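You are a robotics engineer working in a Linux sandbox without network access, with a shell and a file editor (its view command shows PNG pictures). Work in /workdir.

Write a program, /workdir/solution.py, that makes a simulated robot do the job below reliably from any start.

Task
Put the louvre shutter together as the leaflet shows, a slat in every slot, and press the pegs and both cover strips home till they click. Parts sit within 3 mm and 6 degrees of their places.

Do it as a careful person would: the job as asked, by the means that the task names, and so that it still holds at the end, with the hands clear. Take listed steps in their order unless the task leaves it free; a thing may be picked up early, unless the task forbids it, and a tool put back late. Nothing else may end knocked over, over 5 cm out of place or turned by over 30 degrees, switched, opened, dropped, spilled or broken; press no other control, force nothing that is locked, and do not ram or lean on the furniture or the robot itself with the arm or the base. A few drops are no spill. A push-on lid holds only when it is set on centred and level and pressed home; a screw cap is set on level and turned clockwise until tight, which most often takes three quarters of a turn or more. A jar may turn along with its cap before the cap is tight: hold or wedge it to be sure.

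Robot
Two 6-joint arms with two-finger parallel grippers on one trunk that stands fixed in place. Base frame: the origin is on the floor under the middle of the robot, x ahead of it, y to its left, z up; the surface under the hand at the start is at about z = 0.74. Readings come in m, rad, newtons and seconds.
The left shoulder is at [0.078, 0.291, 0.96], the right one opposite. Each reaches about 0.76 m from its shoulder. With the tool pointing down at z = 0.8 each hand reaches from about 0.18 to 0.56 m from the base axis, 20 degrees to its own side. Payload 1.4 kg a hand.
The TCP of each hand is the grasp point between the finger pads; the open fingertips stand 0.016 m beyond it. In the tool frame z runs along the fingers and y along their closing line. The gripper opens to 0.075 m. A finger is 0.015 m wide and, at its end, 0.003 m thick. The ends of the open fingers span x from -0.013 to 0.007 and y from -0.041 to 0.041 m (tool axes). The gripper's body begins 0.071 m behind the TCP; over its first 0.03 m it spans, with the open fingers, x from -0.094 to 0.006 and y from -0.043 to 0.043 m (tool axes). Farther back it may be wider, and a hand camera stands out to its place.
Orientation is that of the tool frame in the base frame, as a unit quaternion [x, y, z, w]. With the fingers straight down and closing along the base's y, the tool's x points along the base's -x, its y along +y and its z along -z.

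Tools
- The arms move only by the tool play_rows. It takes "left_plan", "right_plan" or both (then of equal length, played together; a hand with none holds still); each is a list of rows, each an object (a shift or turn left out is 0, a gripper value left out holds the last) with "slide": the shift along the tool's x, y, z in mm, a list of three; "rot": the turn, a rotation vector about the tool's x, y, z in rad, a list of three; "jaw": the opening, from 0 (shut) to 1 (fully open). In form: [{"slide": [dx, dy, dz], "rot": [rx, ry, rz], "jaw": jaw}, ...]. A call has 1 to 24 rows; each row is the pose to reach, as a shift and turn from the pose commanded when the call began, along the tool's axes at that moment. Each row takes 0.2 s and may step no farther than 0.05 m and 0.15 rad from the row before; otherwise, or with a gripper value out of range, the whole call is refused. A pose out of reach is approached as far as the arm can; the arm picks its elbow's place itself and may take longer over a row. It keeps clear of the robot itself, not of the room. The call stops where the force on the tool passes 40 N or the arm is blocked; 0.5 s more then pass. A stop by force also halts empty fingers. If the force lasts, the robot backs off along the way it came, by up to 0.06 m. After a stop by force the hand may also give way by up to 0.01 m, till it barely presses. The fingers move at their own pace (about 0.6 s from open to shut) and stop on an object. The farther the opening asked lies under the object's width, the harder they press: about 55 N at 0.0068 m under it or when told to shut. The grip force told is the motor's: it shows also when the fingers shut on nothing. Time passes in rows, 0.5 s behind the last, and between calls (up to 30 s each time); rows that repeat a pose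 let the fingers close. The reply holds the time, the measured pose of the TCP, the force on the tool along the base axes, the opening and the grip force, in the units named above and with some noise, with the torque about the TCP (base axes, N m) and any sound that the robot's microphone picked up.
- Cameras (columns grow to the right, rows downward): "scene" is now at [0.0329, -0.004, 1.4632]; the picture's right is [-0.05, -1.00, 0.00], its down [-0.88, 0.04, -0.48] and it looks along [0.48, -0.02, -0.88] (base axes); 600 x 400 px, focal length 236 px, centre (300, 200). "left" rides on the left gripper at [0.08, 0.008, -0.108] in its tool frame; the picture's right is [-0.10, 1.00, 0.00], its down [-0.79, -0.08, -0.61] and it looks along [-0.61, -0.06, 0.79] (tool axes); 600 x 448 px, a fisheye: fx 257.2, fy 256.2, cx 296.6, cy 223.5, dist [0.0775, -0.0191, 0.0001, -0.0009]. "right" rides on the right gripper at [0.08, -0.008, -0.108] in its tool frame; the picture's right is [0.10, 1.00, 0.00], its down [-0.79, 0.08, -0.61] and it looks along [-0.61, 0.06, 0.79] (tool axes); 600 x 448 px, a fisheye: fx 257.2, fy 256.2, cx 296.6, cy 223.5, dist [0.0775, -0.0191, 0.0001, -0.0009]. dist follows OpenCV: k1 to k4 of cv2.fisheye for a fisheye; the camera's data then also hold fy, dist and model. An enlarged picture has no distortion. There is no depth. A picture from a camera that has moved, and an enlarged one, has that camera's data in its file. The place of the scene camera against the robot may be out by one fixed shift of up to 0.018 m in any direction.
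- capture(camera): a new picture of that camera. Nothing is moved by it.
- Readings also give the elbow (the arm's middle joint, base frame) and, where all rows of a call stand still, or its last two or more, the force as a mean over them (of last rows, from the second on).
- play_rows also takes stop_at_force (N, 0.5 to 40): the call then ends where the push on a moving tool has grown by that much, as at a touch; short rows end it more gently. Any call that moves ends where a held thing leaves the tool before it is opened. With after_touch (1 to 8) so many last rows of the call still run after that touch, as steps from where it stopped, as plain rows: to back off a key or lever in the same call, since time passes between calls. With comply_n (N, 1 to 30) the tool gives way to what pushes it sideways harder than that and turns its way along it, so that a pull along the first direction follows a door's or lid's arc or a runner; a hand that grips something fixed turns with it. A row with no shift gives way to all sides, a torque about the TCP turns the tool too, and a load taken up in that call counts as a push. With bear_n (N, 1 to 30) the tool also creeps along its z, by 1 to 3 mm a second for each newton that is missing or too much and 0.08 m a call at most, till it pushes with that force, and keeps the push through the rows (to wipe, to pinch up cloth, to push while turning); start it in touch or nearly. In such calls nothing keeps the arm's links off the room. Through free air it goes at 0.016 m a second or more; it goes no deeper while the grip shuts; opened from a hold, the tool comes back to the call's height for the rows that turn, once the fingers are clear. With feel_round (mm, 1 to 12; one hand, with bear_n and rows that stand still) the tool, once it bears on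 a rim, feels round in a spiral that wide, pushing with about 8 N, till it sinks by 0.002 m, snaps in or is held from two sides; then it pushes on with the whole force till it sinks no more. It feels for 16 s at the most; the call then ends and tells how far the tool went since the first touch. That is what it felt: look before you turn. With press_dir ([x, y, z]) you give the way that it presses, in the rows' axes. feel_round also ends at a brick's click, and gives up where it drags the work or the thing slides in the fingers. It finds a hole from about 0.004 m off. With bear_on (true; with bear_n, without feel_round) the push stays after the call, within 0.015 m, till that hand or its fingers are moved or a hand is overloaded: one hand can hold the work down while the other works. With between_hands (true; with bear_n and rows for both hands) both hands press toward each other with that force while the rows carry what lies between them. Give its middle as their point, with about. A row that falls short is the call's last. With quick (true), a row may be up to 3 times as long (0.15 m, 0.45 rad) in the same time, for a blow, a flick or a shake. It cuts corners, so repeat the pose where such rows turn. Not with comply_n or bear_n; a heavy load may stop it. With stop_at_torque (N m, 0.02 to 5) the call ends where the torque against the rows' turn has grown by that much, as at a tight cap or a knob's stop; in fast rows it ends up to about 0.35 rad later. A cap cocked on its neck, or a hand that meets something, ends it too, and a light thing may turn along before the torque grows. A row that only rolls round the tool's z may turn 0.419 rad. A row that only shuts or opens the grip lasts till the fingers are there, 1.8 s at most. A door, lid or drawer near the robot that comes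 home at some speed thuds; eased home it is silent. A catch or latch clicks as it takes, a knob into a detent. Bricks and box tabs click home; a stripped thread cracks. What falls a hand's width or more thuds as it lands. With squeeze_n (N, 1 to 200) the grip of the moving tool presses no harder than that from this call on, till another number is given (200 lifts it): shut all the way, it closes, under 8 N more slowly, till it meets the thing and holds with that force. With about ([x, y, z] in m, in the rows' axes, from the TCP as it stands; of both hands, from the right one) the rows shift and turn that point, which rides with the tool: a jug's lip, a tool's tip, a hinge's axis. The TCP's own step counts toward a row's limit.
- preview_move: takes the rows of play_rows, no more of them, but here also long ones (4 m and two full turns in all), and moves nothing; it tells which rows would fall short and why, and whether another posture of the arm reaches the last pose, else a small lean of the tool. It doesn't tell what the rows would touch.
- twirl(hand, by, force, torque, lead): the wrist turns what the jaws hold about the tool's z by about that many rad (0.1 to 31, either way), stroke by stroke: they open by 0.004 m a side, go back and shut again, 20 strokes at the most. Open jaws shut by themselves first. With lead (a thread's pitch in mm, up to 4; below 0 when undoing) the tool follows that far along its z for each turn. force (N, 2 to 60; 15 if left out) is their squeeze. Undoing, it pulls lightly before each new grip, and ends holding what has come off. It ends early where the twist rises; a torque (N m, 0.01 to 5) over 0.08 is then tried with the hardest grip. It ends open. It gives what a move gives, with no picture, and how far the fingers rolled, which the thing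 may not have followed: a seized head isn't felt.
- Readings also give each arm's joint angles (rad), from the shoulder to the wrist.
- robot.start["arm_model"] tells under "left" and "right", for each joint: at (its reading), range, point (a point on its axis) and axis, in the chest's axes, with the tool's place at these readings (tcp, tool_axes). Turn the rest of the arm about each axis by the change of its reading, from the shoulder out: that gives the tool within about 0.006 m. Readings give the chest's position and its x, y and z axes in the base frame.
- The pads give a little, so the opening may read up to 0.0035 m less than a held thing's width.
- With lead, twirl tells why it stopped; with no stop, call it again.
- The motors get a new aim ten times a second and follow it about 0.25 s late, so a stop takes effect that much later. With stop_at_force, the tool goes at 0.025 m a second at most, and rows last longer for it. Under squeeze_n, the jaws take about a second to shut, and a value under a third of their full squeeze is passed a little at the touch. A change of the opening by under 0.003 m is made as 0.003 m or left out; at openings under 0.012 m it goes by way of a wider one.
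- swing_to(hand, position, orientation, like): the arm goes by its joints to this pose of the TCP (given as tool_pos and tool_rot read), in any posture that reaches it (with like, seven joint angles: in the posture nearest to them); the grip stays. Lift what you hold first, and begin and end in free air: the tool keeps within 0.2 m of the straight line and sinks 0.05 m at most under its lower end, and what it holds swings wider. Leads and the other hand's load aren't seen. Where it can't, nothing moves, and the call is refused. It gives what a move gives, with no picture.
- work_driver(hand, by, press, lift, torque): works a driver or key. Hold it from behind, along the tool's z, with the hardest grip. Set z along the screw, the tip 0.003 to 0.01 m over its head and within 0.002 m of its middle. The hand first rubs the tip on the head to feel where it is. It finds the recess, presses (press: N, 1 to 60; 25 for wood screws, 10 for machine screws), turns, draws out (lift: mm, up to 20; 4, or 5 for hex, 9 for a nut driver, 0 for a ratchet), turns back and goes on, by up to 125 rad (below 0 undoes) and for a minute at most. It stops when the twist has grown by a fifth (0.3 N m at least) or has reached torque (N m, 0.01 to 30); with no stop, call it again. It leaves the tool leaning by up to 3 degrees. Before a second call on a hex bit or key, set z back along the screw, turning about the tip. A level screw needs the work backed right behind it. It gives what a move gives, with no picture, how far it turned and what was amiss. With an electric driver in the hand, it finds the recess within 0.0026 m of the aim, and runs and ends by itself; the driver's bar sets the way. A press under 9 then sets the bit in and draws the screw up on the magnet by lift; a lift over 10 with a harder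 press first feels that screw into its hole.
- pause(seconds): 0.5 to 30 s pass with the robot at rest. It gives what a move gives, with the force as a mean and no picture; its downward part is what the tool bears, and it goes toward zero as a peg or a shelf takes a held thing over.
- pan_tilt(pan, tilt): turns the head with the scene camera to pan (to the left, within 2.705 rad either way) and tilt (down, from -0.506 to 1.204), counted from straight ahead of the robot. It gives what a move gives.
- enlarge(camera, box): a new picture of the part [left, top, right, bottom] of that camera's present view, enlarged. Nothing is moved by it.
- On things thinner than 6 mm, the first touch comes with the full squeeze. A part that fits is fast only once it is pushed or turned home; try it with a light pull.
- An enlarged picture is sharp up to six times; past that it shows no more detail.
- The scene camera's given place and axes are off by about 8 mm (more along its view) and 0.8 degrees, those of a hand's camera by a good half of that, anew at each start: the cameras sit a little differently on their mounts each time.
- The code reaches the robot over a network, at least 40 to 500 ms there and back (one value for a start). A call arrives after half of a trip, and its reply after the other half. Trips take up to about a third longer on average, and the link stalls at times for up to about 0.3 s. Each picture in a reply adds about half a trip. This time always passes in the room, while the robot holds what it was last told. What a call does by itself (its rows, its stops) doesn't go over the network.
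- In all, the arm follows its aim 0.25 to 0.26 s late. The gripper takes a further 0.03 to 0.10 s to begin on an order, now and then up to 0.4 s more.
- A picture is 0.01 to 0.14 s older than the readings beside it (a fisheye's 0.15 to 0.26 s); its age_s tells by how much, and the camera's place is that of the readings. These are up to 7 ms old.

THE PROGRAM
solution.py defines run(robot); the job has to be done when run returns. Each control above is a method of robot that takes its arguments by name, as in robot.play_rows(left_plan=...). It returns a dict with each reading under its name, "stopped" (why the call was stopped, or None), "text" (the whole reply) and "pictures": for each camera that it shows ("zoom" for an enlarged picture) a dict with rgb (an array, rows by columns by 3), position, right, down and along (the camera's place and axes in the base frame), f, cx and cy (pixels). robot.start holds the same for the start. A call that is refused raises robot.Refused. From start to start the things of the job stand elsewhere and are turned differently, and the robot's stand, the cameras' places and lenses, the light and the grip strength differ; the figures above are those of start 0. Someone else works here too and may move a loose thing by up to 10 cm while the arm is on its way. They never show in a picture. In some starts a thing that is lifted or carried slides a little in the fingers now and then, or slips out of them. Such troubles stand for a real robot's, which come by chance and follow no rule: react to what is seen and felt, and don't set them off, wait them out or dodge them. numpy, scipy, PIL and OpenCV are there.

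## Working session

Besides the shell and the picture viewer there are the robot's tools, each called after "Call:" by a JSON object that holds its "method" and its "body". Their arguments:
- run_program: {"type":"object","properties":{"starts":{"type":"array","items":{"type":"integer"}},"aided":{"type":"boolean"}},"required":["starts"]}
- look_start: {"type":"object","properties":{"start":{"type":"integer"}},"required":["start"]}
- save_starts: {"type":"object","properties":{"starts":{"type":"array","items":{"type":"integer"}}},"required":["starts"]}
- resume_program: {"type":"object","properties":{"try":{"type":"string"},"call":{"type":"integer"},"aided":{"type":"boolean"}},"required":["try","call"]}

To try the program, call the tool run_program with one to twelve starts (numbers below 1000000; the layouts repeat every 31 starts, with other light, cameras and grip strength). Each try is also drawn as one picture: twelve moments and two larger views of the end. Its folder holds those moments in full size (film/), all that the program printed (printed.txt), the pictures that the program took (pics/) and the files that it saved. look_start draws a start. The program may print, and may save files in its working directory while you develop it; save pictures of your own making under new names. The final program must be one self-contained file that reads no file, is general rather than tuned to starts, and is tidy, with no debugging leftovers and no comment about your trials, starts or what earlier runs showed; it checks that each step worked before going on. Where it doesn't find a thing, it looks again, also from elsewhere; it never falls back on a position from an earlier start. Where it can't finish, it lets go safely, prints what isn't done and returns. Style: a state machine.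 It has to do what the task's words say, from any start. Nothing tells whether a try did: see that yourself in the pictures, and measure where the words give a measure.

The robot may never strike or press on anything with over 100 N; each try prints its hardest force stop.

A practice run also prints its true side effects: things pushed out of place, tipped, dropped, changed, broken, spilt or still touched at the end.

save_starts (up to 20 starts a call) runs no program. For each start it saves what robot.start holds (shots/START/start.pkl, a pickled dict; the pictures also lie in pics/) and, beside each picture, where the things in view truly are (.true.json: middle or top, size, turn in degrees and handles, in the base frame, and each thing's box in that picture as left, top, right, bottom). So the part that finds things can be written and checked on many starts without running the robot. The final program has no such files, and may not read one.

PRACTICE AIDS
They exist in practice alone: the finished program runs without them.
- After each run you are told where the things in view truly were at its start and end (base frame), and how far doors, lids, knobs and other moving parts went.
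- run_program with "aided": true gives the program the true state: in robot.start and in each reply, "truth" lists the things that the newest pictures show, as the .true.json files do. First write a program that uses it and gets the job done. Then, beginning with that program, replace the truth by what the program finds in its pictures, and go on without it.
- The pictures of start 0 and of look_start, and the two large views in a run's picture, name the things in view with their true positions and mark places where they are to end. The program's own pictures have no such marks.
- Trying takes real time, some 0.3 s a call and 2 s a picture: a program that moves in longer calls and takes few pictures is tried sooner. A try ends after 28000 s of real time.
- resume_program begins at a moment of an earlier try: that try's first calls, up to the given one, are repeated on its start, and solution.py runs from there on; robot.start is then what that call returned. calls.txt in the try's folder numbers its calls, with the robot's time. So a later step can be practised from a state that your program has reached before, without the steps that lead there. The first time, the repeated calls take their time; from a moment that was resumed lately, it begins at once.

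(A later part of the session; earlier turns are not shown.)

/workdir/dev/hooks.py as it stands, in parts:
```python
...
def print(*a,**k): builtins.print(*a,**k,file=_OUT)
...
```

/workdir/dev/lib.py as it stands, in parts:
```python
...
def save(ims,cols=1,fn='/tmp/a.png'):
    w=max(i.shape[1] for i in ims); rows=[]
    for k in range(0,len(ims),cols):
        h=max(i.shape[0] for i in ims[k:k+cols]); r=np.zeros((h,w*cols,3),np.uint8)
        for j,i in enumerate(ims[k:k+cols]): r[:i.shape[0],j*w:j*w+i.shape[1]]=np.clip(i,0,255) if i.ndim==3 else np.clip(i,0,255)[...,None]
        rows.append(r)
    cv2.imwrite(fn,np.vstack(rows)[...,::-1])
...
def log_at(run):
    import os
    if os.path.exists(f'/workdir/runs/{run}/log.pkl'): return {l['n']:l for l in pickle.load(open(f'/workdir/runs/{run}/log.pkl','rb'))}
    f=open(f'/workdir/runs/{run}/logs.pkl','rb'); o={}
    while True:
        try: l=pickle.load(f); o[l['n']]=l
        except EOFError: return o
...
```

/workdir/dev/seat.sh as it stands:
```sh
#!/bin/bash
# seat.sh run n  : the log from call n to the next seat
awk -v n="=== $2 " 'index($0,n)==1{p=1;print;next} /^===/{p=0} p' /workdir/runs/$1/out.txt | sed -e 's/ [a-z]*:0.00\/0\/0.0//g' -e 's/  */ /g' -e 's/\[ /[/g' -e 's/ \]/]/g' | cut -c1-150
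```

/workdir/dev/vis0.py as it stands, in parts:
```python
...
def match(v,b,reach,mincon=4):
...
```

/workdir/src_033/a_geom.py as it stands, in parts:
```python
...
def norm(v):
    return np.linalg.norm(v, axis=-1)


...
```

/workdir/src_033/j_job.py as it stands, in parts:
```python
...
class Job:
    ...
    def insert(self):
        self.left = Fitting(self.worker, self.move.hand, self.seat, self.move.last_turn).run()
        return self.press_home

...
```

View /tmp/a.png

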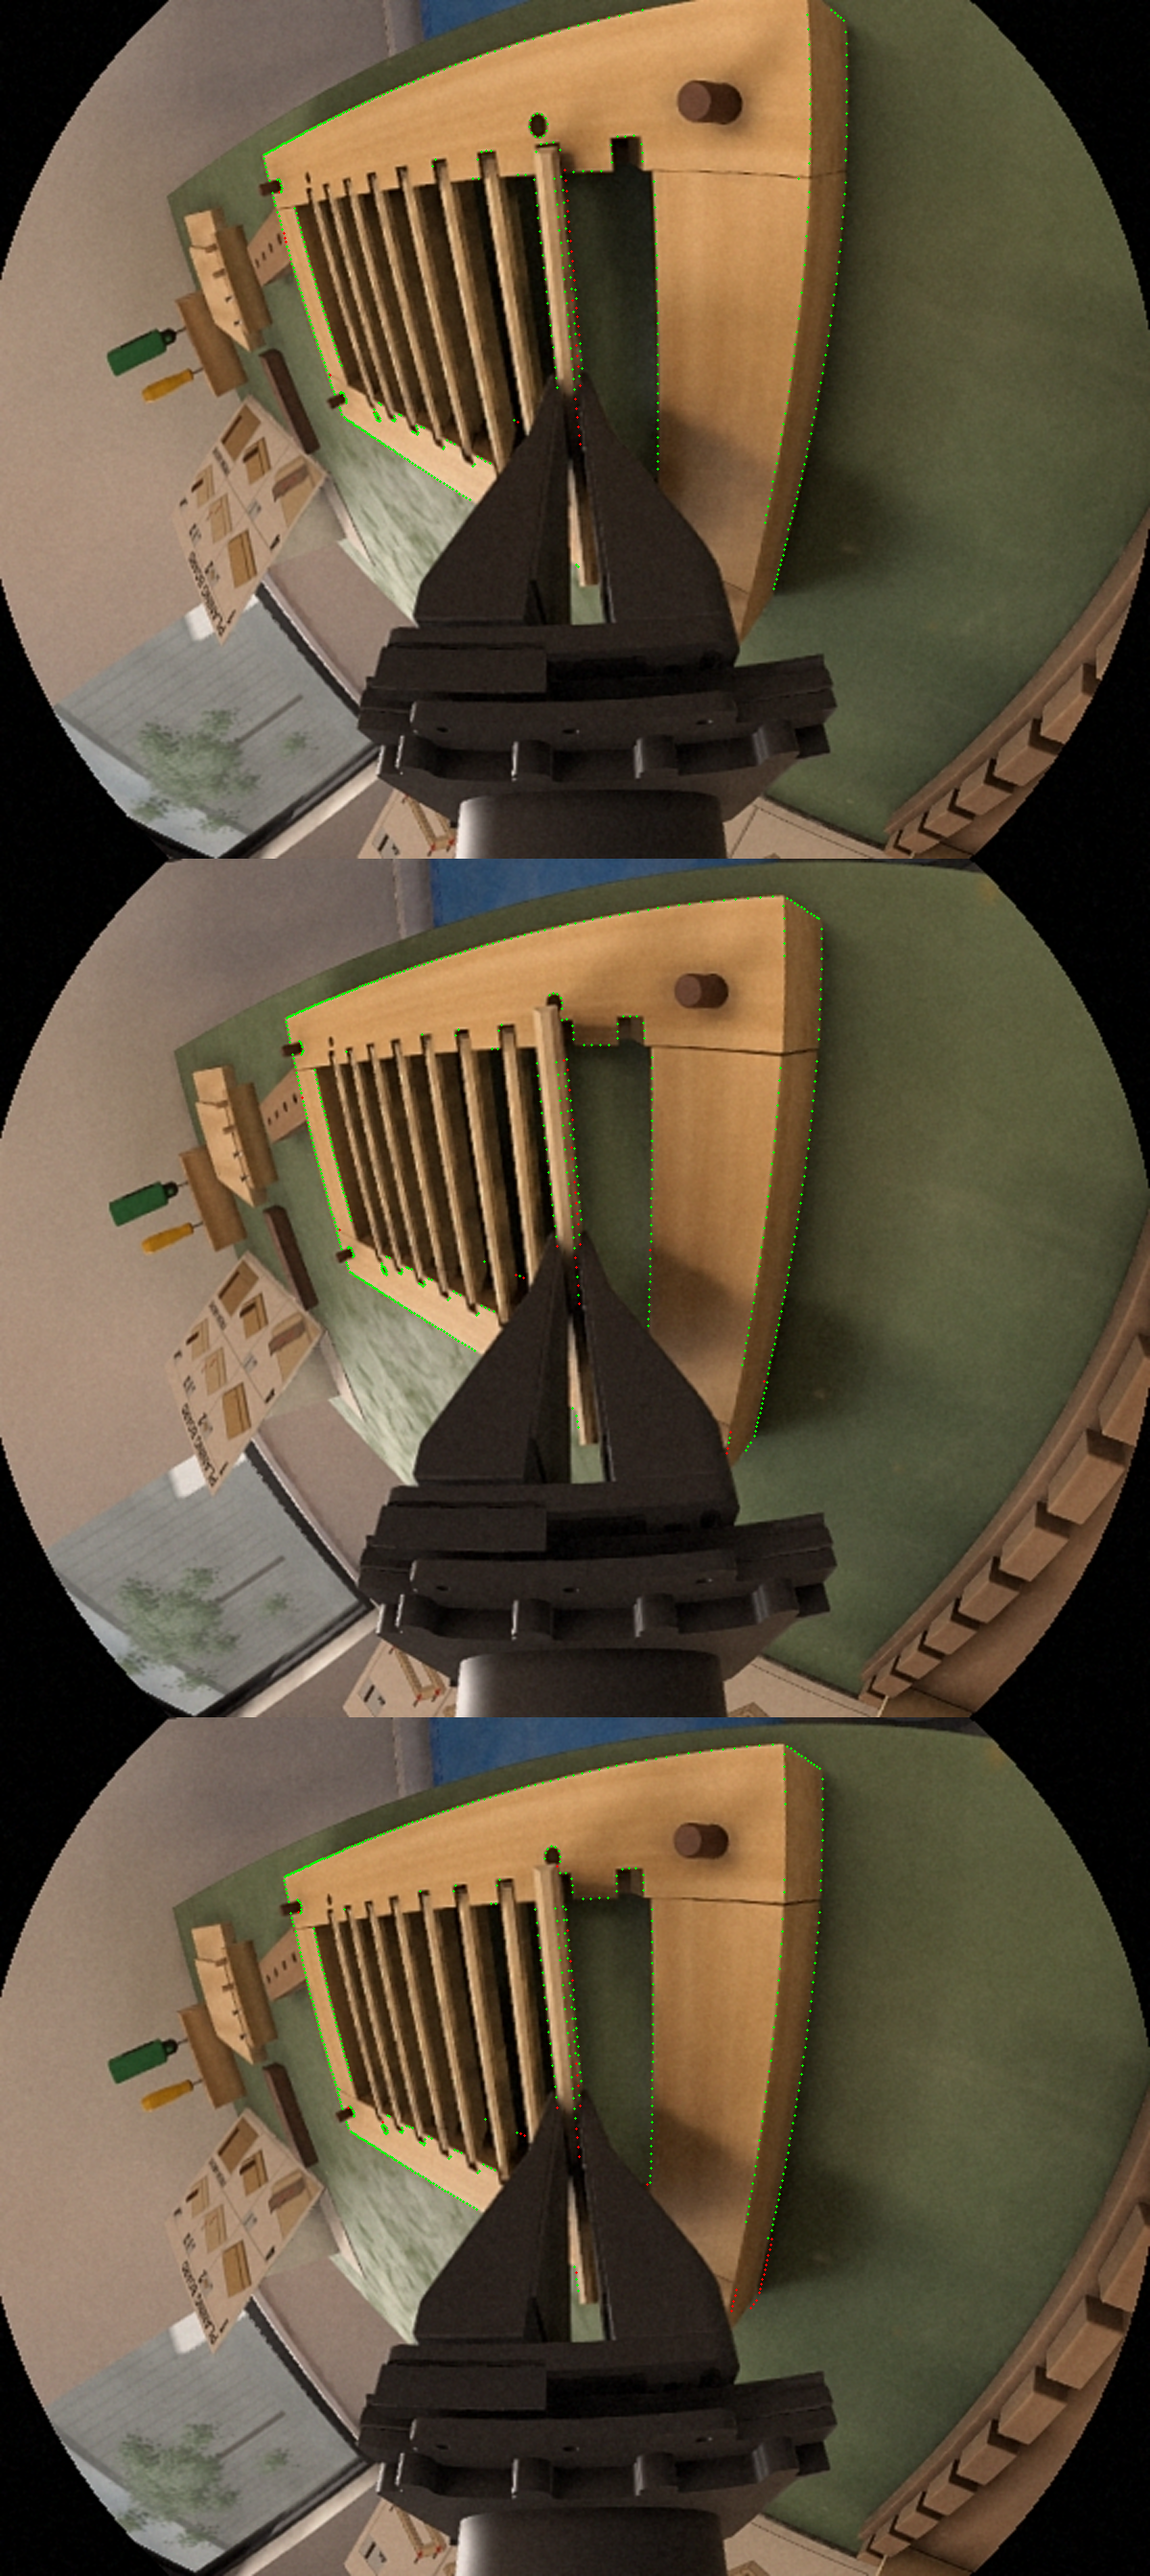

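```bash
cd /workdir && for d in runs/03[0-3]_*; do echo $d $(grep "^===" $d/out.txt | tail -1 | cut -c1-40) $(grep "wall calls" $d/out.txt) $(stat -c %y $d/out.txt | cut -c12-19); done; for n in 481 520 603 705; do dev/seat.sh 033_start7 $n | grep -v " look"; done
```

```text
runs/030_start3 wall calls/pics [ 78.0 0.0] cpu 3 07:47:43
runs/030_start8 wall calls/pics [ 80.0 0.0] cpu 3 07:47:44
runs/031_start3 08:06:59
runs/032_start0 === 656 t=1047.9 wall=2864 seat 3 right wall calls/pics [2111. 650.] cpu 248 09:11:50
runs/032_start1 === 620 t=1179.0 wall=2800 seat 17 left wall calls/pics [2259. 511.] cpu 188 09:11:03
runs/032_start19 === 666 t=1063.2 wall=2898 seat 18 left wall calls/pics [2321. 454.] cpu 202 09:11:10
runs/032_start2 === 710 t=1111.7 wall=2922 seat 11 left wall calls/pics [2038. 530.] cpu 220 09:07:57
runs/032_start4 === 604 t=1229.2 wall=2894 seat 17 left wall calls/pics [2357. 518.] cpu 189 09:12:51
runs/032_start5 === 568 t=959.4 wall=2306 seat 18 left s wall calls/pics [1837. 386.] cpu 166 09:00:45
runs/032_start6 === 635 t=1070.2 wall=2660 seat 16 left wall calls/pics [2494. 598.] cpu 208 09:16:47
runs/032_start7 === 605 t=1005.2 wall=2440 seat 18 left wall calls/pics [1866. 398.] cpu 173 09:01:32
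runs/033_start10 === 111 t=230.2 wall=456 seat 2 right ra wall calls/pics [243. 145.] cpu 108 09:55:13
runs/033_start5 === 482 t=835.4 wall=1522 seat 15 left s wall calls/pics [1289. 336.] cpu 133 10:16:11
runs/033_start7 === 705 t=1190.7 wall=2321 seat 18 left wall calls/pics [1909. 379.] cpu 153 10:27:26
runs/033_start9 === 673 t=1339.5 wall=2368 seat 15 left wall calls/pics [1991. 506.] cpu 167 10:31:10
=== 481 t=844.1 wall=1532 seat 16 left slat True 2.1 roll -0.2 held [0.5 0. 21.] pitch -0.0
486 l at grasp [-0.4 -1.6 -0.4 0.6 4.5 -7.9] F [2.6 0.1 -0.1] w 21.8
493 l ready [-2.9 -1.9 -1.8 -0.1 -5.9 0.] F [-0.1 0.7 0.2] w 4.9
495 l ready [-1.2 -1.4 -1.1 -0.1 -6.6 2.3] F [0.6 0.1 -0.7] w 4.9
497 l ready [-0.4 -1.1 -0.5 -0. -1.9 0.] F [-0.4 0.1 -0.1] w 4.9
498 l slide 0.0 1 29.3 [-0.1 -0.9 0.2 0. 0. 0.] F [-0.9 0.4 1.] w 4.9
499 l slide 0.0 1 25.5 [0. -1.7 0.7 -0. -0. -3.3] F [-1. 2.1 1.] w 4.9
500 l slide 0.0 1 25.3 [0.1 -1.9 0.9 0.9 -0. -2.6] F [-1.3 1.3 1.6] w 4.9
502 l slide 0.0 1 25.1 [-0.1 -0.8 1.2 1.4 5.3 -7.4] F [-1.9 2.5 2.] w 4.9
503 l slide 1.5 1 24.9 [0.2 -0.9 1. 3.1 2.3 -5.4] F [1.9 1.5 0.5] w 4.9
504 l slide 2.7 1 24.9 [0.1 -0.8 1. 3.6 2.4 -5.5] F [-0.2 1.1 1.1] w 4.9
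505 l slide 3.5 1 25.0 [0.1 -0.8 1. 3.7 1.9 -4.2] F [-0.3 1.1 1.1] w 4.9
 seated slat 25.0 [0.8 -0.8 22.7 -11.1 10.8 15.5]
514 l tamped 2 16.5 [-4. -1.6 -16.6 12.2 -7.1 -3.8] F [1.9 3.2 3.] w 0.0
515 l tamped 3 16.2 [-3.6 -1.2 -16.3 12.1 -5.7 -2.6] F [1.4 2.6 5.2] w 0.0
516 l tamped 4 16.2 [-3.8 -1.5 -16.2 10.8 -6.4 -1.3] F [0.9 3.9 5.1] w 0.0
517 l tamped 4 16.2 [-3.8 -1.5 -16.2 10.3 -6.1 -1.8] F [-0.4 3.7 4.] w 0.0
 to go 17.7
=== 520 t=899.1 wall=1657 seat 17 left strip True 2.0 roll 0 held [-3. 0. 14.8] pitch -0.34
525 l at grasp [-0.3 -0.8 1.2 2.5 -8.3 4.] F [-0.5 -0.3 0.2] w 38.0
532 l ready [-0.9 1.4 -1. 0. 0. 0.] F [0.3 0.1 0.7] w 25.0
534 l ready [-1.4 1.2 0. -1.4 -4.7 0.5] F [1.4 0.6 -0.4] w 25.0
536 l ready [-1.1 -0.3 0.6 -7. -5. 2.7] F [0. 0. 0.7] w 25.0
537 l slide 0.0 1 11.6 [-3.3 0.5 3.8 -6.1 -16.3 8.2] F [0. -1.8 1.2] w 25.0
538 l slide 1.3 5 11.8 [-2.8 -0.7 3.3 4. -13.8 10.4] F [0.5 -1.8 1.3] w 25.0
539 l slide 2.5 5 11.0 [-2.1 -0.6 2.5 3.8 -8. 11.5] F [0.9 -3. 1.] w 25.0
540 l slide 2.5 1 10.0 [-2.3 -0.9 2.5 1.8 -7.8 11.2] F [-0.8 -1. 4.] w 25.0
541 l slide 3.7 5 10.0 [-2.5 -1.1 2.7 4. -8.9 10.6] F [-0.3 -1.4 1.6] w 25.0
542 l slide 4.0 5 11.0 [-2.4 -1.2 3.2 3.7 -13.7 9.8] F [0.2 -2.5 1.4] w 25.0
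546 l ready [3.4 -2.1 0.3 5. 26. -1.7] F [-1. -0.2 0.5] w 25.0
548 l ready [4.1 -2.7 0.6 12.6 8.8 -5.2] F [0.1 -0.2 0.3] w 25.0
550 l ready [-0.3 1.3 -1.2 -0.5 -0. -1.3] F [0.1 1.9 -0.5] w 25.0
551 l slide 0.0 1 10.2 [-2.7 4.2 1.7 -1.3 0. -3.] F [-0.1 -0.3 1.3] w 25.0
552 l slide 1.1 1 9.6 [-2.2 4.1 2.5 -6.6 -6. 1.7] F [0.6 -0.7 3.5] w 25.0
553 l slide 2.3 5 10.3 [-1.5 3.1 2.8 -7.7 -12.7 4.5] F [-0.4 -1.4 1.4] w 25.0
554 l slide 3.5 5 8.5 [-2.4 1.2 2.5 -5.1 -5.3 7.8] F [0.4 -2.6 0.5] w 25.0
555 l slide 3.5 1 8.8 [-2.5 0.7 3. -0.2 -10.5 9.3] F [0.5 -0.6 4.7] w 25.0
556 l slide 4.0 5 6.8 [-1.9 1.2 2.2 -3.5 -4.6 3.9] F [0.5 -2.3 1.7] w 25.0
557 l slide 4.0 1 5.6 [-2.2 1.3 2.5 -4.9 -6.8 5.] F [-0.6 1.3 4.9] w 25.0
558 l slide 4.0 5 5.8 [-2.3 0.6 2.9 1.1 -9.6 2.6] F [0.7 -1.5 2.8] w 25.0
560 l slide 0.0 1 5.9 [-2.3 1.6 2.7 -8.4 -14.1 6.5] F [-0.7 0.9 1.3] w 25.0
561 l slide 1.2 5 6.2 [-2.4 0.6 2.9 -0.1 -15.5 4.9] F [0.8 -1.5 -0.5] w 25.0
562 l slide 2.4 5 5.8 [-2.3 -0. 2.6 1.1 -13.3 2.7] F [-0.3 -0.8 0.2] w 25.0
563 l slide 3.6 5 5.5 [-2.2 0. 2.5 1.7 -12.8 4.1] F [0.2 -1. 2.3] w 25.0
564 l slide 4.8 5 5.2 [-2.7 -0.5 2.7 8.2 -12.5 2.6] F [0.5 -1. 3.6] w 25.0
565 l slide 5.0 5 5.4 [-2.6 -0. 2.7 2.3 -12.3 4.4] F [1.1 -0.9 4.5] w 25.0
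 seated strip 5.4 [-0. 0.1 5.4 -0. 0.1 -6.3]
575 r tamped 16 2.6 [-0. 0.5 -2.6 3.1 2. 1.] F [-0.9 0.9 19.6] w 0.0
576 r tamped 22 2.6 [0.2 0.7 -2.6 -1.4 5.8 -0.2] F [-0.5 -0.8 25.8] w 0.0
577 r tamped 28 -0.9 [1.1 4.4 0.9 -15.1 7.1 -1.8] F [0. -0.1 29.6] w 0.0
578 r tamped 34 -0.7 [1.6 4.3 0.7 -16.8 9.3 -1.1] F [-2.2 -1. 38.3] w 0.0
 to go 5.3
586 r tamped 16 8.5 [0.9 0.4 -8.5 0.3 6.9 2.4] F [0.4 0. 18.4] w 0.0
587 r tamped 22 8.1 [1.6 -0.6 -8.1 -0.3 5.7 0.3] F [-0.6 -1.2 24.2] w 0.0
588 r tamped 28 3.8 [2.4 -3.7 -3.8 12.4 9.1 -2.] F [-1.6 -1.5 28.8] w 0.0
589 r tamped 34 4.0 [2.5 -3.4 -4. 11. 10.8 0.3] F [-3.2 -2.3 36.3] w 0.0
 to go 6.9
597 r tamped 16 6.0 [0.7 -1. -6. 6. 5.1 3.1] F [-0.7 -0.5 18.6] w 0.0
598 r tamped 22 6.2 [1.2 -1. -6.2 7. 5.3 1.9] F [0.9 -1.5 23.2] w 0.0
599 r tamped 28 2.7 [2.2 -4.1 -2.7 19. 10. 2.2] F [0.7 -0.2 29.1] w 0.0
600 r tamped 34 1.9 [2.7 -4.2 -1.9 19.5 11.8 1.7] F [-0.2 -0.8 36.6] w 0.0
 to go 6.2
=== 603 t=1034.6 wall=1994 seat 18 left strip True 2.5 roll 0 held [-6.4 0. 14.9] pitch -0.58
609 l at grasp [-1.4 0.3 0.4 1.1 3. -6.5] F [-0.1 -0.2 0.] w 38.0
616 l ready [-2.8 0.2 -1.1 2.3 -0. 3.2] F [0.4 -0.3 0.1] w 24.7
618 l ready [3.7 -0.5 0.6 0. 0. 0.] F [-0.8 0.3 -0.7] w 24.7
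620 l ready [0.9 1.2 -0.8 -2.6 0. -3.6] F [1.1 -0.1 -0.4] w 24.7
621 l slide 0.0 1 10.0 [-0.4 1.7 1. -0.9 0. -1.2] F [2.6 -1.4 0.9] w 24.7
622 l slide 0.7 1 8.5 [-0.4 0.4 0.6 0.5 -0. 0.7] F [-2.1 1.4 2.3] w 24.7
623 l slide 1.9 5 8.9 [-0.7 0.2 0.9 1.7 0. 2.4] F [1.9 -0.3 1.8] w 24.7
624 l slide 3.1 5 8.9 [-0.8 0.4 1.1 1.6 -0. 2.2] F [1.1 -1. 3.5] w 24.7
625 l slide 4.0 5 8.6 [-0.6 1. 1. 3.3 -0. 4.6] F [1.8 -0.8 2.3] w 24.7
629 l ready [-3.8 -0. -2.7 -0.3 -0. 1.5] F [0.4 -0.1 -0.6] w 24.7
631 l ready [-0.8 -0.7 1.3 1.2 -0. 1.7] F [-1. 1.2 -0.5] w 24.7
633 l ready [-0.2 -0.5 0.6 0.4 -0. 0.5] F [-0.9 0.6 -0.4] w 24.7
634 l slide 0.0 1 8.5 [-0.3 -0.2 0.4 0. 0. 0.] F [0.4 -0.4 3.8] w 24.7
635 l slide 0.5 1 8.4 [-0.2 -0.3 0.5 0. 0. 0.] F [-1. 0.7 3.2] w 24.7
636 l slide 1.7 5 8.5 [-0.3 -0.8 0.5 1.2 -0. 1.7] F [0.3 0.6 0.3] w 24.7
637 l slide 2.9 5 8.5 [-0.7 -1.1 0.8 1.9 0. 2.6] F [1.2 -1.1 2.7] w 24.7
638 l slide 4.0 5 8.4 [-1. -0.8 1.1 3.4 0. 4.6] F [1.9 -0.9 4.3] w 24.7
642 l ready [-2.4 -1.2 -0.9 1.9 1.9 2.6] F [0.4 -0.2 0.] w 24.7
644 l ready [1.1 -2.5 1.5 2. 2.4 2.8] F [-0.2 0.5 0.] w 24.7
646 l ready [0.9 -0.3 1.5 1.3 0. 1.7] F [-2. -0.2 -0.8] w 24.7
647 l slide 0.0 1 8.2 [-0.8 1.1 1.3 0.5 0. 0.7] F [0. 0.1 1.9] w 24.7
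648 l slide 0.5 1 7.8 [-0.9 1.4 0.7 0. 0. 0.] F [0.8 -0.2 1.9] w 24.7
649 l slide 1.7 5 8.4 [-0.5 0.5 0.5 0.6 0. 0.8] F [4.6 -3.3 0.5] w 24.7
650 l slide 2.9 5 8.1 [0. 1. 0.1 0.5 -0. 0.6] F [2. -0.7 2.8] w 24.7
651 l slide 4.0 5 8.5 [0.2 0.7 0.9 1.4 -0. 1.9] F [0.5 0.8 3.3] w 24.7
655 l ready [0.4 -1.2 0.2 0.6 4.2 0.9] F [-0.2 -0.2 -0.8] w 24.7
656 l slide 0.0 1 8.6 [-0.5 0.2 1.3 0. 0. 0.] F [-0.1 -0.3 2.7] w 24.7
657 l slide 0.5 1 8.0 [-1.3 -1. 1. 1. 0. 1.3] F [1.1 -0.2 2.6] w 24.7
658 l slide 1.7 5 8.2 [-0.4 -1.1 0.7 0. 0. 0.] F [-2.7 0.7 2.1] w 24.7
659 l slide 2.9 5 8.3 [-0.5 -1.3 0.7 0. 0. 0.] F [0.8 -1. 1.2] w 24.7
660 l slide 4.0 5 8.7 [-0.7 -1.1 1.1 1.3 0. 1.6] F [2. -1.9 3.4] w 24.7
664 l ready [-5.1 -2.6 -0.2 0. 0. 0.] F [0.5 0. 0.] w 24.7
666 l ready [-1.7 -0.9 -0.8 2.2 0. 2.8] F [-0.5 -0.5 -0.2] w 24.7
667 l slide 0.0 1 8.5 [-0. 0.6 0.7 -1.3 -0. -1.6] F [1.3 -0.3 4.] w 24.7
668 l slide 0.5 1 8.2 [-0.3 0.6 0.5 -1.2 -0. -1.6] F [-0.3 0.4 3.4] w 24.7
669 l slide 1.7 5 8.2 [-0.3 0.9 0.3 -1.4 0. -1.7] F [2.1 -0.4 2.6] w 24.7
670 l slide 2.9 5 8.1 [-0.3 0.5 0.4 -0.8 -0. -1.] F [1.2 0.5 3.4] w 24.7
671 l slide 4.0 5 8.0 [-0.5 0.9 0.5 -0.9 0. -1.1] F [1.8 -0.6 3.7] w 24.7
675 l ready [2.4 -2.2 2.5 -0.6 9.9 -0.7] F [-0.2 0.6 -0.9] w 24.7
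677 l ready [-1. -0.5 1.1 0.6 0. 0.8] F [-1.4 0.1 0.6] w 24.7
679 l ready [-0.7 -1.1 0.2 0.1 0. 0.1] F [0.6 0.2 0.4] w 24.7
680 l slide 0.0 1 8.3 [-0.4 -0.5 0.8 0. 0. 0.] F [-0.5 0.3 1.9] w 24.7
681 l slide 0.5 1 8.3 [-0.3 -0.5 0.7 0. 0. 0.] F [-0.1 0.5 3.1] w 24.7
682 l slide 1.7 5 8.2 [-0.1 -0.3 0.6 1.6 0. 2.] F [2.2 -1.3 2.2] w 24.7
683 l slide 2.9 5 8.0 [-0.2 -0.6 0.8 2. 0. 2.5] F [1.6 0.3 1.7] w 24.7
684 l slide 4.0 5 7.9 [-0.7 -1. 1. 3.4 0. 4.2] F [1.6 -0.6 3.6] w 24.7
Setback: the strip does not enter its seat
692 l ready [-0. -0.7 0.1 0. 0. 0.] F [-0.7 0.5 0.7] w 24.7
693 l slide 0.0 1 3.8 [0.9 -0.8 1. -0. 5.2 -0.] F [-0.8 0.5 -0.3] w 24.7
694 l slide 0.0 1 1.1 [-1.5 0.6 1.5 0.1 0. -0.] F [-1.3 -0.1 0.7] w 24.7
695 l slide 0.2 1 1.5 [-1.3 0.9 2. -2.3 -5. -2.9] F [-0.2 -0.3 3.5] w 24.7
696 l slide 1.4 5 1.1 [-0.1 -0.1 0.5 3.6 -0.4 -7.7] F [-0.6 0.1 0.2] w 24.7
697 l slide 2.6 5 0.8 [-0.4 -0.3 0.7 1.8 -0.3 -1.5] F [-1.3 0.6 1.4] w 24.7
 seated strip 0.8 [0. -0. 0.2 -0.1 -1.3 -0.8]
=== 705 t=1190.7 wall=2321 seat 18 left strip True 2.5 roll 0 held [-88. 0. 14.8] pitch -0.34
710 l at grasp [-0.9 2.3 -1.6 -3.1 -3.7 -4.9] F [-1.8 -0.6 0.2] w 37.7
717 l ready [-1.3 0.6 -2.3 -2.7 -0. 1.2] F [0.7 0.7 0.6] w 24.8
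718 l slide 0.0 1 8.4 [-0.2 0.5 0.2 -4.1 -0. 1.5] F [2.2 0.2 2.1] w 24.8
719 l slide 0.7 1 7.7 [0.3 0.8 0.1 -3.1 -0. 1.1] F [0.1 0.6 1.9] w 24.8
720 l slide 1.9 5 2.5 [0.3 -0.4 0.1 0.4 -0. 1.] F [1.8 -1. -0.2] w 24.8
 seated strip 2.5 [0. -0. 2.7 -0.1 0. 0.5]
730 r tamped 16 1.9 [1.1 0.4 -1.9 -2.7 3.3 -1.3] F [0.1 0.9 17.6] w 0.0
731 r tamped 22 2.0 [0.8 0.9 -2. -4.1 8.2 -3.9] F [-0.7 0.3 24.3] w 0.0
732 r tamped 28 -2.9 [1.1 4.2 2.9 -17.9 3.9 -2.5] F [0.7 0.2 29.8] w 0.0
[733] STOP stopped in row 4 (right hand): the arm was blocked (hand on something outside); the commanded pose is now the measured one
733 r tamped 34 2.8 [2.7 0.5 -2.8 -4.3 19.7 -3.7] F [1. -0.1 5.3] w 0.0
 to go 2.7
742 r tamped 16 2.1 [0. 0.1 -2.1 1. 0.3 -2.6] F [1.4 0.4 17.6] w 0.0
743 r tamped 22 1.2 [0. -1.2 -1.2 7.1 1.5 -2.8] F [-1.8 -0.4 23.3] w 0.0
744 r tamped 28 -4.0 [-0. -3.6 4. 18.5 1.1 -1.] F [1. 0.5 29.1] w 0.0
[745] STOP stopped in row 2 (right hand): the arm was blocked (hand on something outside); the commanded pose is now the measured one
745 r tamped 34 2.2 [2.3 -0.7 -2.2 5.9 14.6 -2.7] F [1.5 0.2 3.7] w 0.0
 to go 2.8
753 r tamped 16 2.6 [-0.8 -0.8 -2.6 0.8 -0.6 -1.8] F [0.1 0.8 18.3] w 0.0
[754] SOUND snap
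754 r tamped 22 1.3 [-0.7 -1.9 -1.3 7.5 3.5 -0.6] F [-0.8 -1. 24.1] w 0.0
 to go 2.7
END [1, 1, 1, 1, 1, 1, 1, 1, 1, 1, 1, 1, 1, 1, 1, 1, 1, 1, 1]
wall calls/pics [1909. 379.] cpu 153
```

```bash
cd /workdir && cat > dev/st1.py <<'E'
import pickle,sys,numpy as np
C=pickle.load(open(f'/workdir/runs/{sys.argv[1]}/calls.pkl','rb'))
a,b=int(sys.argv[2]),int(sys.argv[3]); last=None
for c in C:
    t=c['r'].get('truth')
    if a<=c['n']<=b and t:
        st=[x for x in t if 'stile' in x['name']]; o=[]
        for x in t:
            if 'strip' in x['name'] and 'rack' not in x['name'] and st:
                s=min(st,key=lambda s:np.linalg.norm(np.subtract(s['centre'],x['centre']))); y=np.radians(s['yaw']); d=np.subtract(x['centre'],s['centre'])*1e3
                if np.linalg.norm(d)<60: o.append(f"along {d[0]*np.cos(y)+d[1]*np.sin(y):.1f} across {-d[0]*np.sin(y)+d[1]*np.cos(y):.1f} z {x['centre'][2]} {x['foot_top_z']} dyaw {(x['yaw']-s['yaw']+90)%180-90} tilt {x['tilt']}")
        if o!=last: print(c['n'],' | '.join(o))
        last=o
E
python3 dev/st1.py 033_start7 528 757
```

```text
529 
531 along 3.0 across -7.0 z 0.788 [0.778, 0.799] dyaw 0.0 tilt 1
533 along 2.0 across -7.0 z 0.788 [0.776, 0.799] dyaw 0.0 tilt 2
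535 along 2.0 across -5.0 z 0.787 [0.775, 0.799] dyaw 0.0 tilt 2
537 along -1.0 across -6.0 z 0.783 [0.772, 0.794] dyaw -1.0 tilt 2
538 along 0.0 across -5.0 z 0.783 [0.773, 0.794] dyaw -1.0 tilt 1
539 along 1.0 across -4.0 z 0.783 [0.773, 0.793] dyaw -1.0 tilt 1
540 along 1.0 across -4.0 z 0.782 [0.772, 0.792] dyaw -1.0 tilt 1
541 along 0.0 across -4.0 z 0.782 [0.772, 0.792] dyaw -1.0 tilt 1
542 along 0.0 across -4.0 z 0.782 [0.772, 0.792] dyaw -1.0 tilt 0
544 along 7.0 across -3.0 z 0.789 [0.776, 0.801] dyaw -1.0 tilt 1
545 along 6.0 across -3.0 z 0.786 [0.772, 0.8] dyaw -1.0 tilt 2
547 along 7.0 across -2.0 z 0.786 [0.774, 0.797] dyaw 0.0 tilt 1
549 along 3.0 across -7.0 z 0.788 [0.778, 0.799] dyaw 0.0 tilt 0
551 along 0.0 across -8.0 z 0.783 [0.772, 0.793] dyaw 0.0 tilt 1
552 along -1.0 across -8.0 z 0.781 [0.772, 0.791] dyaw -1.0 tilt 2
553 along -1.0 across -6.0 z 0.782 [0.772, 0.792] dyaw -1.0 tilt 2
554 along 0.0 across -6.0 z 0.781 [0.77, 0.792] dyaw -1.0 tilt 2
555 along 0.0 across -6.0 z 0.781 [0.769, 0.792] dyaw -1.0 tilt 2
556 along 0.0 across -6.0 z 0.779 [0.766, 0.792] dyaw -1.0 tilt 2
557 along 0.0 across -6.0 z 0.778 [0.763, 0.793] dyaw -1.0 tilt 3
561 along 0.0 across -6.0 z 0.778 [0.763, 0.792] dyaw -1.0 tilt 3
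562 along 0.0 across -5.0 z 0.778 [0.763, 0.792] dyaw -1.0 tilt 2
563 along 0.0 across -6.0 z 0.778 [0.763, 0.792] dyaw -1.0 tilt 2
564 along 0.0 across -6.0 z 0.777 [0.763, 0.792] dyaw -1.0 tilt 2
566 along 0.0 across -6.0 z 0.778 [0.764, 0.792] dyaw -1.0 tilt 2
567 along 0.0 across -5.0 z 0.777 [0.763, 0.792] dyaw -1.0 tilt 3
573 
```

```bash
cd /workdir && python3 - <<'E'
import sys; sys.path.insert(0,'dev')
from lib import *
L=log_at('033_start7')
ns=[n for n in sorted(L) if 495<=n<=520]; print(ns)
C=pickle.load(open('/workdir/runs/033_start7/calls.pkl','rb'))
for c in C:
    t=c['r'].get('truth')
    if 492<=c['n']<=519 and t: print(c['n'],c['control'],[(x['centre'],x['yaw'],x['tilt'],x['foot_top_z']) for x in t if 'slat' in x['name'] and 'rack' not in x['name'] and x['centre'][2]>0.759 and x['centre'][1]<0.1])
save([L[n]['pic']['rgb'] for n in (497,501,509,519)],2)
E
```

```text
[495, 497, 501, 509, 511, 520]
492 play_rows [([0.395, 0.025, 0.788], -92.0, 44, [0.758, 0.818])]
494 play_rows [([0.394, 0.025, 0.787], -93.0, 44, [0.758, 0.817])]
496 play_rows [([0.393, 0.024, 0.786], -93.0, 44, [0.756, 0.816])]
498 play_rows [([0.392, 0.015, 0.776], -92.0, 44, [0.746, 0.806])]
499 play_rows [([0.392, 0.012, 0.773], -92.0, 45, [0.743, 0.803])]
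500 play_rows [([0.392, 0.012, 0.773], -92.0, 45, [0.742, 0.803])]
502 play_rows [([0.392, 0.011, 0.773], -92.0, 44, [0.742, 0.804])]
503 play_rows [([0.392, 0.011, 0.773], -92.0, 44, [0.742, 0.804])]
504 play_rows [([0.392, 0.011, 0.773], -92.0, 44, [0.742, 0.804])]
505 play_rows [([0.392, 0.011, 0.773], -92.0, 44, [0.742, 0.804])]
506 play_rows [([0.392, 0.011, 0.773], -92.0, 44, [0.742, 0.804])]
507 play_rows [([0.391, 0.006, 0.768], -90.0, 45, [0.739, 0.798])]
508 play_rows [([0.391, 0.006, 0.768], -90.0, 45, [0.739, 0.798])]
510 play_rows [([0.391, 0.006, 0.768], -90.0, 45, [0.739, 0.798])]
512 play_rows [([0.391, 0.006, 0.768], -90.0, 45, [0.739, 0.798])]
513 play_rows [([0.391, 0.006, 0.768], -90.0, 45, [0.739, 0.798])]
514 play_rows [([0.391, 0.006, 0.768], -90.0, 45, [0.739, 0.797])]
515 play_rows [([0.391, 0.006, 0.768], -90.0, 45, [0.739, 0.797])]
516 play_rows [([0.391, 0.005, 0.768], -90.0, 45, [0.739, 0.797])]
517 play_rows [([0.391, 0.005, 0.768], -90.0, 45, [0.739, 0.797])]
518 play_rows [([0.391, 0.005, 0.768], -90.0, 45, [0.739, 0.797])]
519 play_rows [([0.391, 0.005, 0.768], -90.0, 45, [0.739, 0.797])]Traceback (most recent call last):
  File "<stdin>", line 9, in <module>
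KeyError: 519
```

View /tmp/a.png

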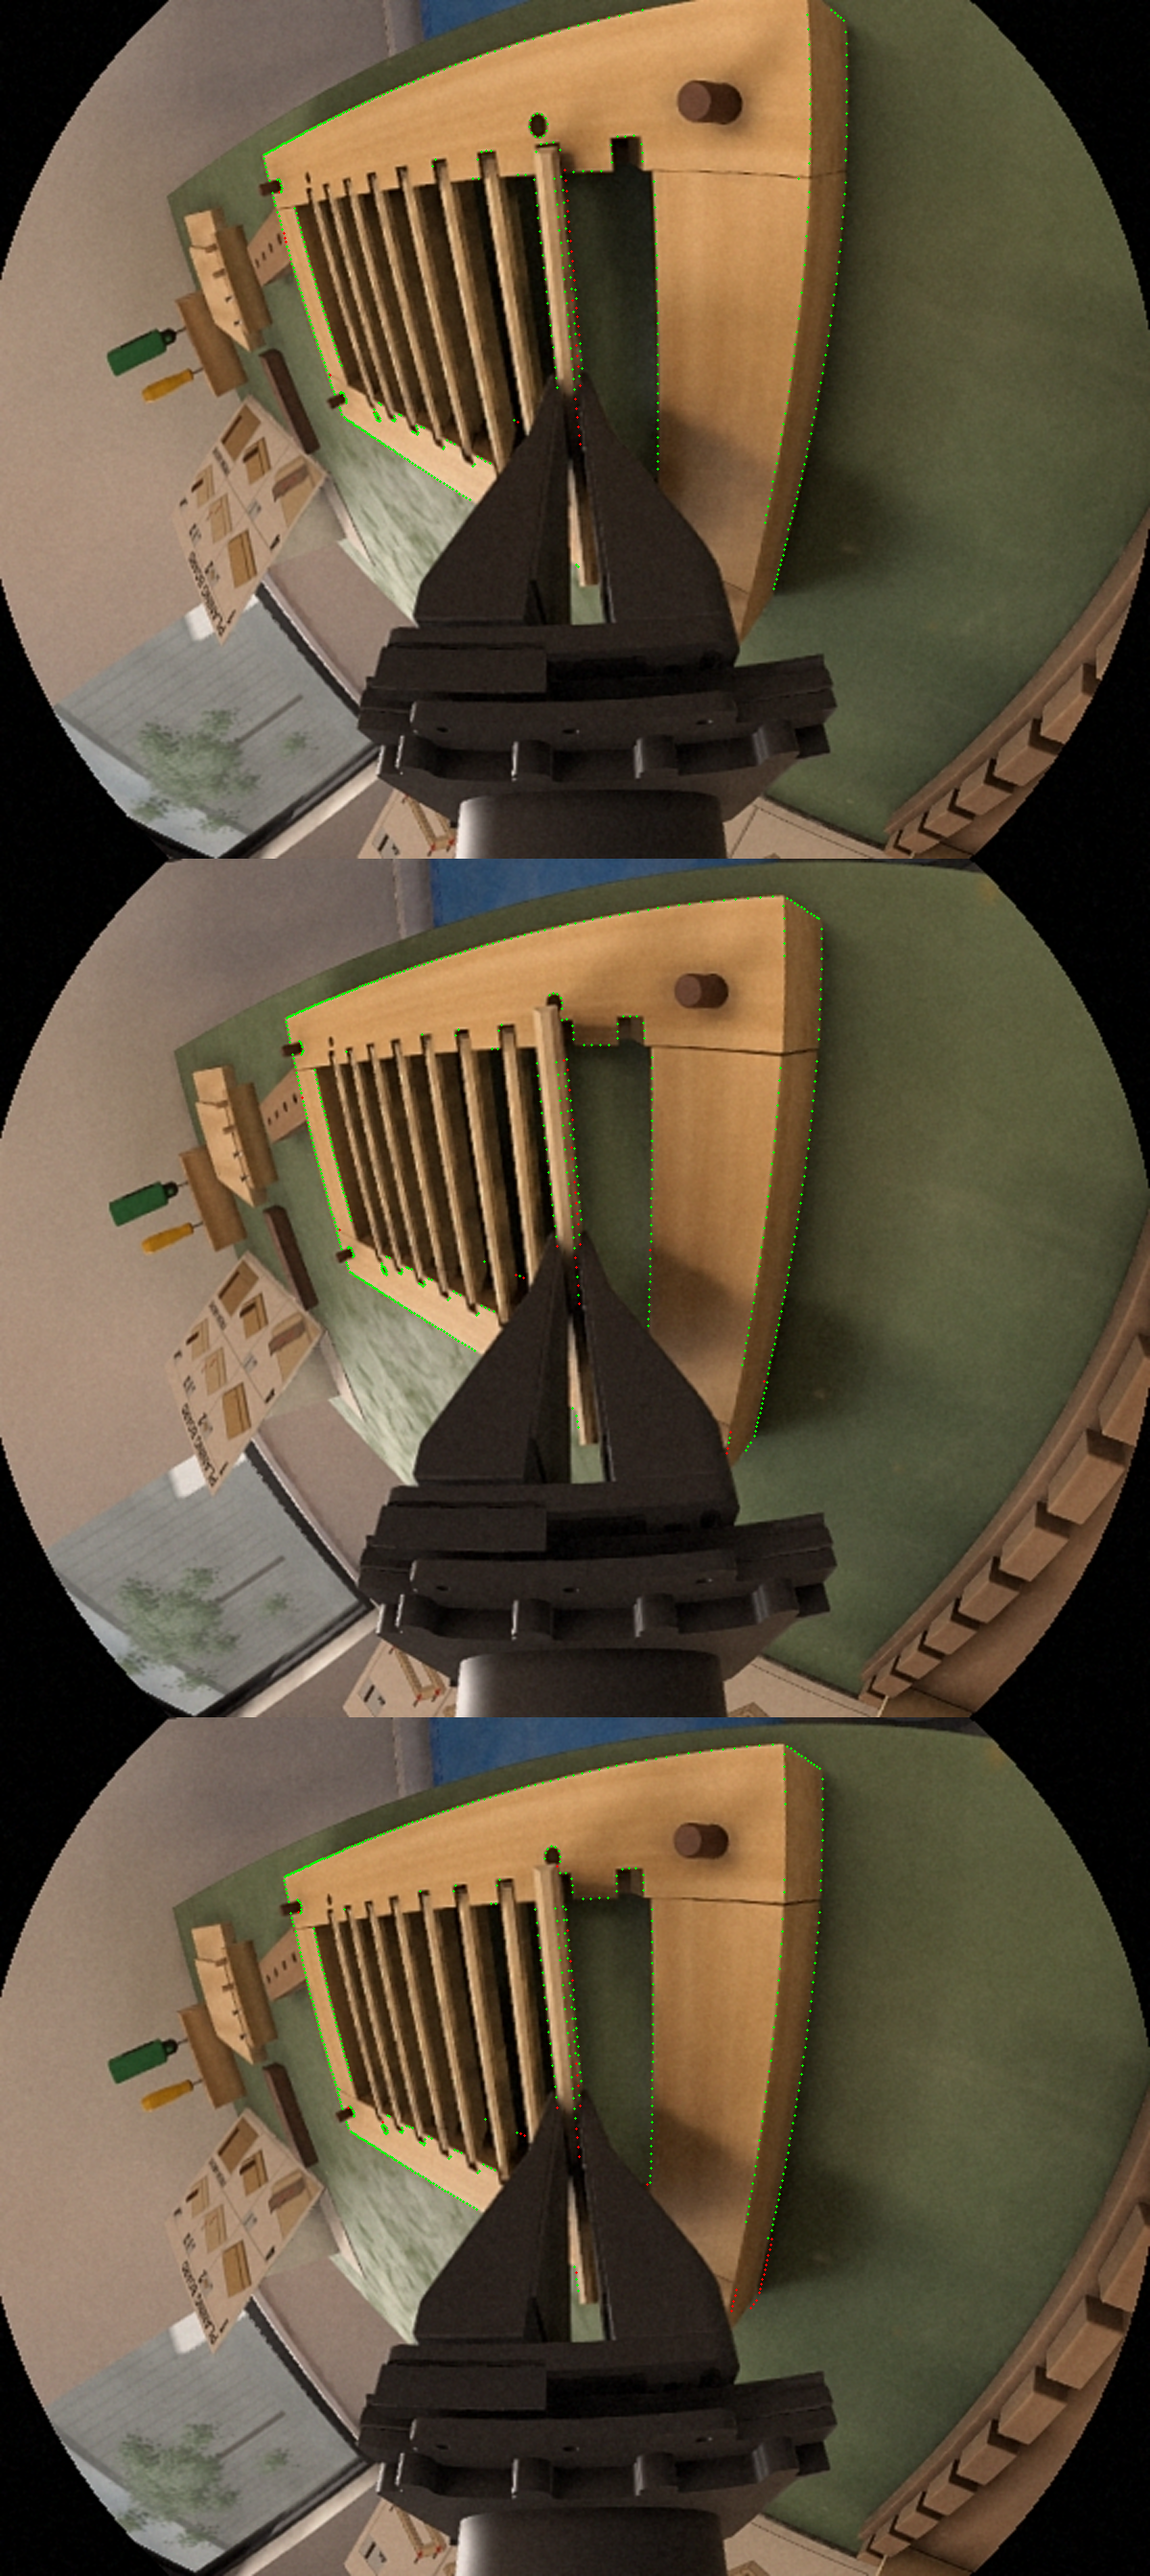

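```bash
cd /workdir && cat > dev/pv1.py <<'E'
import pickle,sys,glob,re,numpy as np
for d in sorted(glob.glob(f'/workdir/runs/{sys.argv[1]}_*')):
    try: C=pickle.load(open(d+'/calls.pkl','rb'))
    except Exception: continue
    for l in open(d+'/out.txt'):
        m=re.match(r'=== (\d+) .* seat (\d+) (\w+) slat \w+ \S+ roll (\S+) .* pitch (\S+)',l)
        if m and (abs(float(m[4]))>0.05 or len(sys.argv)>2):
            n=int(m[1]); o=[]
            for c in C:
                if n+3<c['n']<n+16 and c['r'].get('truth'):
                    p=np.array(c['r'][m[3]+'_tool_pos']); s=[x for x in c['r']['truth'] if x['name']=='louvre slat']
                    if s:
                        x=min(s,key=lambda x:np.linalg.norm(x['centre']-p)); h=(x['foot_top_z'][1]-x['foot_top_z'][0])*1e3; t=np.radians(x['tilt'])
                        o.append(f"{c['r'][m[3]+'_grip_width']*1e3:.0f}w z{x['centre'][2]*1e3-768:.0f} t{x['tilt']} +{h-32*np.cos(t)-6*np.sin(t):.0f}")
            print(d[-7:],n,m[2],m[3][0],'roll',m[4],'pitch',m[5],' | '.join(o[:8]))
E
python3 dev/pv1.py 033; python3 dev/pv1.py 032
```

```text
_start5 482 15 l roll -0.1 pitch -0.0 21w z0 t0 +0 | 5w z0 t6 +-0 | 5w z24 t6 +1 | 5w z49 t39 +2 | 5w z17 t40 +1 | 5w z19 t40 +-0 | 5w z20 t40 +1
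_start7 481 16 l roll -0.2 pitch -0.0 22w z0 t0 +0 | 6w z0 t8 +0 | 6w z19 t22 +44 | 5w z20 t23 +44 | 5w z49 t43 +36 | 5w z20 t44 +33 | 5w z19 t44 +32 | 5w z18 t44 +33
_start9 653 14 l roll -0.1 pitch -0.0 21w z0 t0 +0 | 5w z0 t6 +-0 | 5w z23 t6 +1 | 5w z50 t39 +0 | 5w z19 t40 +1 | 5w z10 t40 +-0 | 5w z7 t40 +1 | 5w z7 t41 +1
_start9 673 15 l roll -0.2 pitch -0.0 22w z0 t0 +0 | 6w z0 t8 +-1 | 6w z13 t17 +31 | 5w z15 t18 +34 | 5w z51 t42 +29 | 5w z19 t41 +19 | 5w z20 t41 +19 | 5w z19 t41 +19
_start1 574 16 l roll -0.1 pitch -0.0 21w z0 t0 +0 | 5w z0 t6 +-0 | 5w z23 t6 +1 | 5w z53 t39 +2 | 5w z20 t40 +2 | 5w z17 t40 +1 | 5w z16 t41 +1 | 5w z23 t41 +-0
_start4 474 15 l roll -0.1 pitch -0.0 21w z0 t0 +0 | 5w z0 t6 +-0 | 5w z21 t5 +1 | 5w z54 t39 +1 | 5w z19 t41 +4 | 5w z8 t42 +6 | 5w z-4 t41 +6 | 5w z-9 t41 +5
_start4 505 16 l roll -0.2 pitch -0.0 22w z0 t0 +0 | 6w z0 t8 +0 | 6w z13 t10 +0 | 5w z13 t17 +31 | 5w z56 t42 +27 | 5w z20 t42 +24 | 5w z11 t41 +21 | 5w z10 t42 +21
_start5 448 15 l roll -0.1 pitch -0.0 21w z0 t0 +0 | 5w z0 t5 +-0 | 5w z24 t6 +1 | 5w z54 t39 +3 | 5w z20 t39 +1 | 5w z16 t39 +2 | 5w z15 t40 +4 | 5w z21 t40 +-0
_start5 481 16 l roll -0.2 pitch -0.0 22w z0 t0 +0 | 22w z0 t0 +0 | 22w z0 t0 +0 | 22w z-11 t41 +-0 | 22w z0 t0 +0 | 22w z0 t0 +0
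_start5 492 16 l roll -0.2 pitch -0.0 22w z0 t0 +0 | 6w z0 t8 +-1 | 6w z22 t12 +1 | 5w z25 t12 +0 | 5w z55 t39 +3 | 5w z20 t41 +3 | 5w z15 t41 +4 | 5w z13 t41 +7
_start7 437 16 l roll -0.2 pitch -0.0 22w z0 t0 +0 | 6w z0 t8 +0 | 6w z22 t11 +0 | 5w z26 t11 +0 | 5w z52 t39 +1 | 5w z21 t40 +3 | 5w z17 t41 +2 | 5w z17 t41 +2
```

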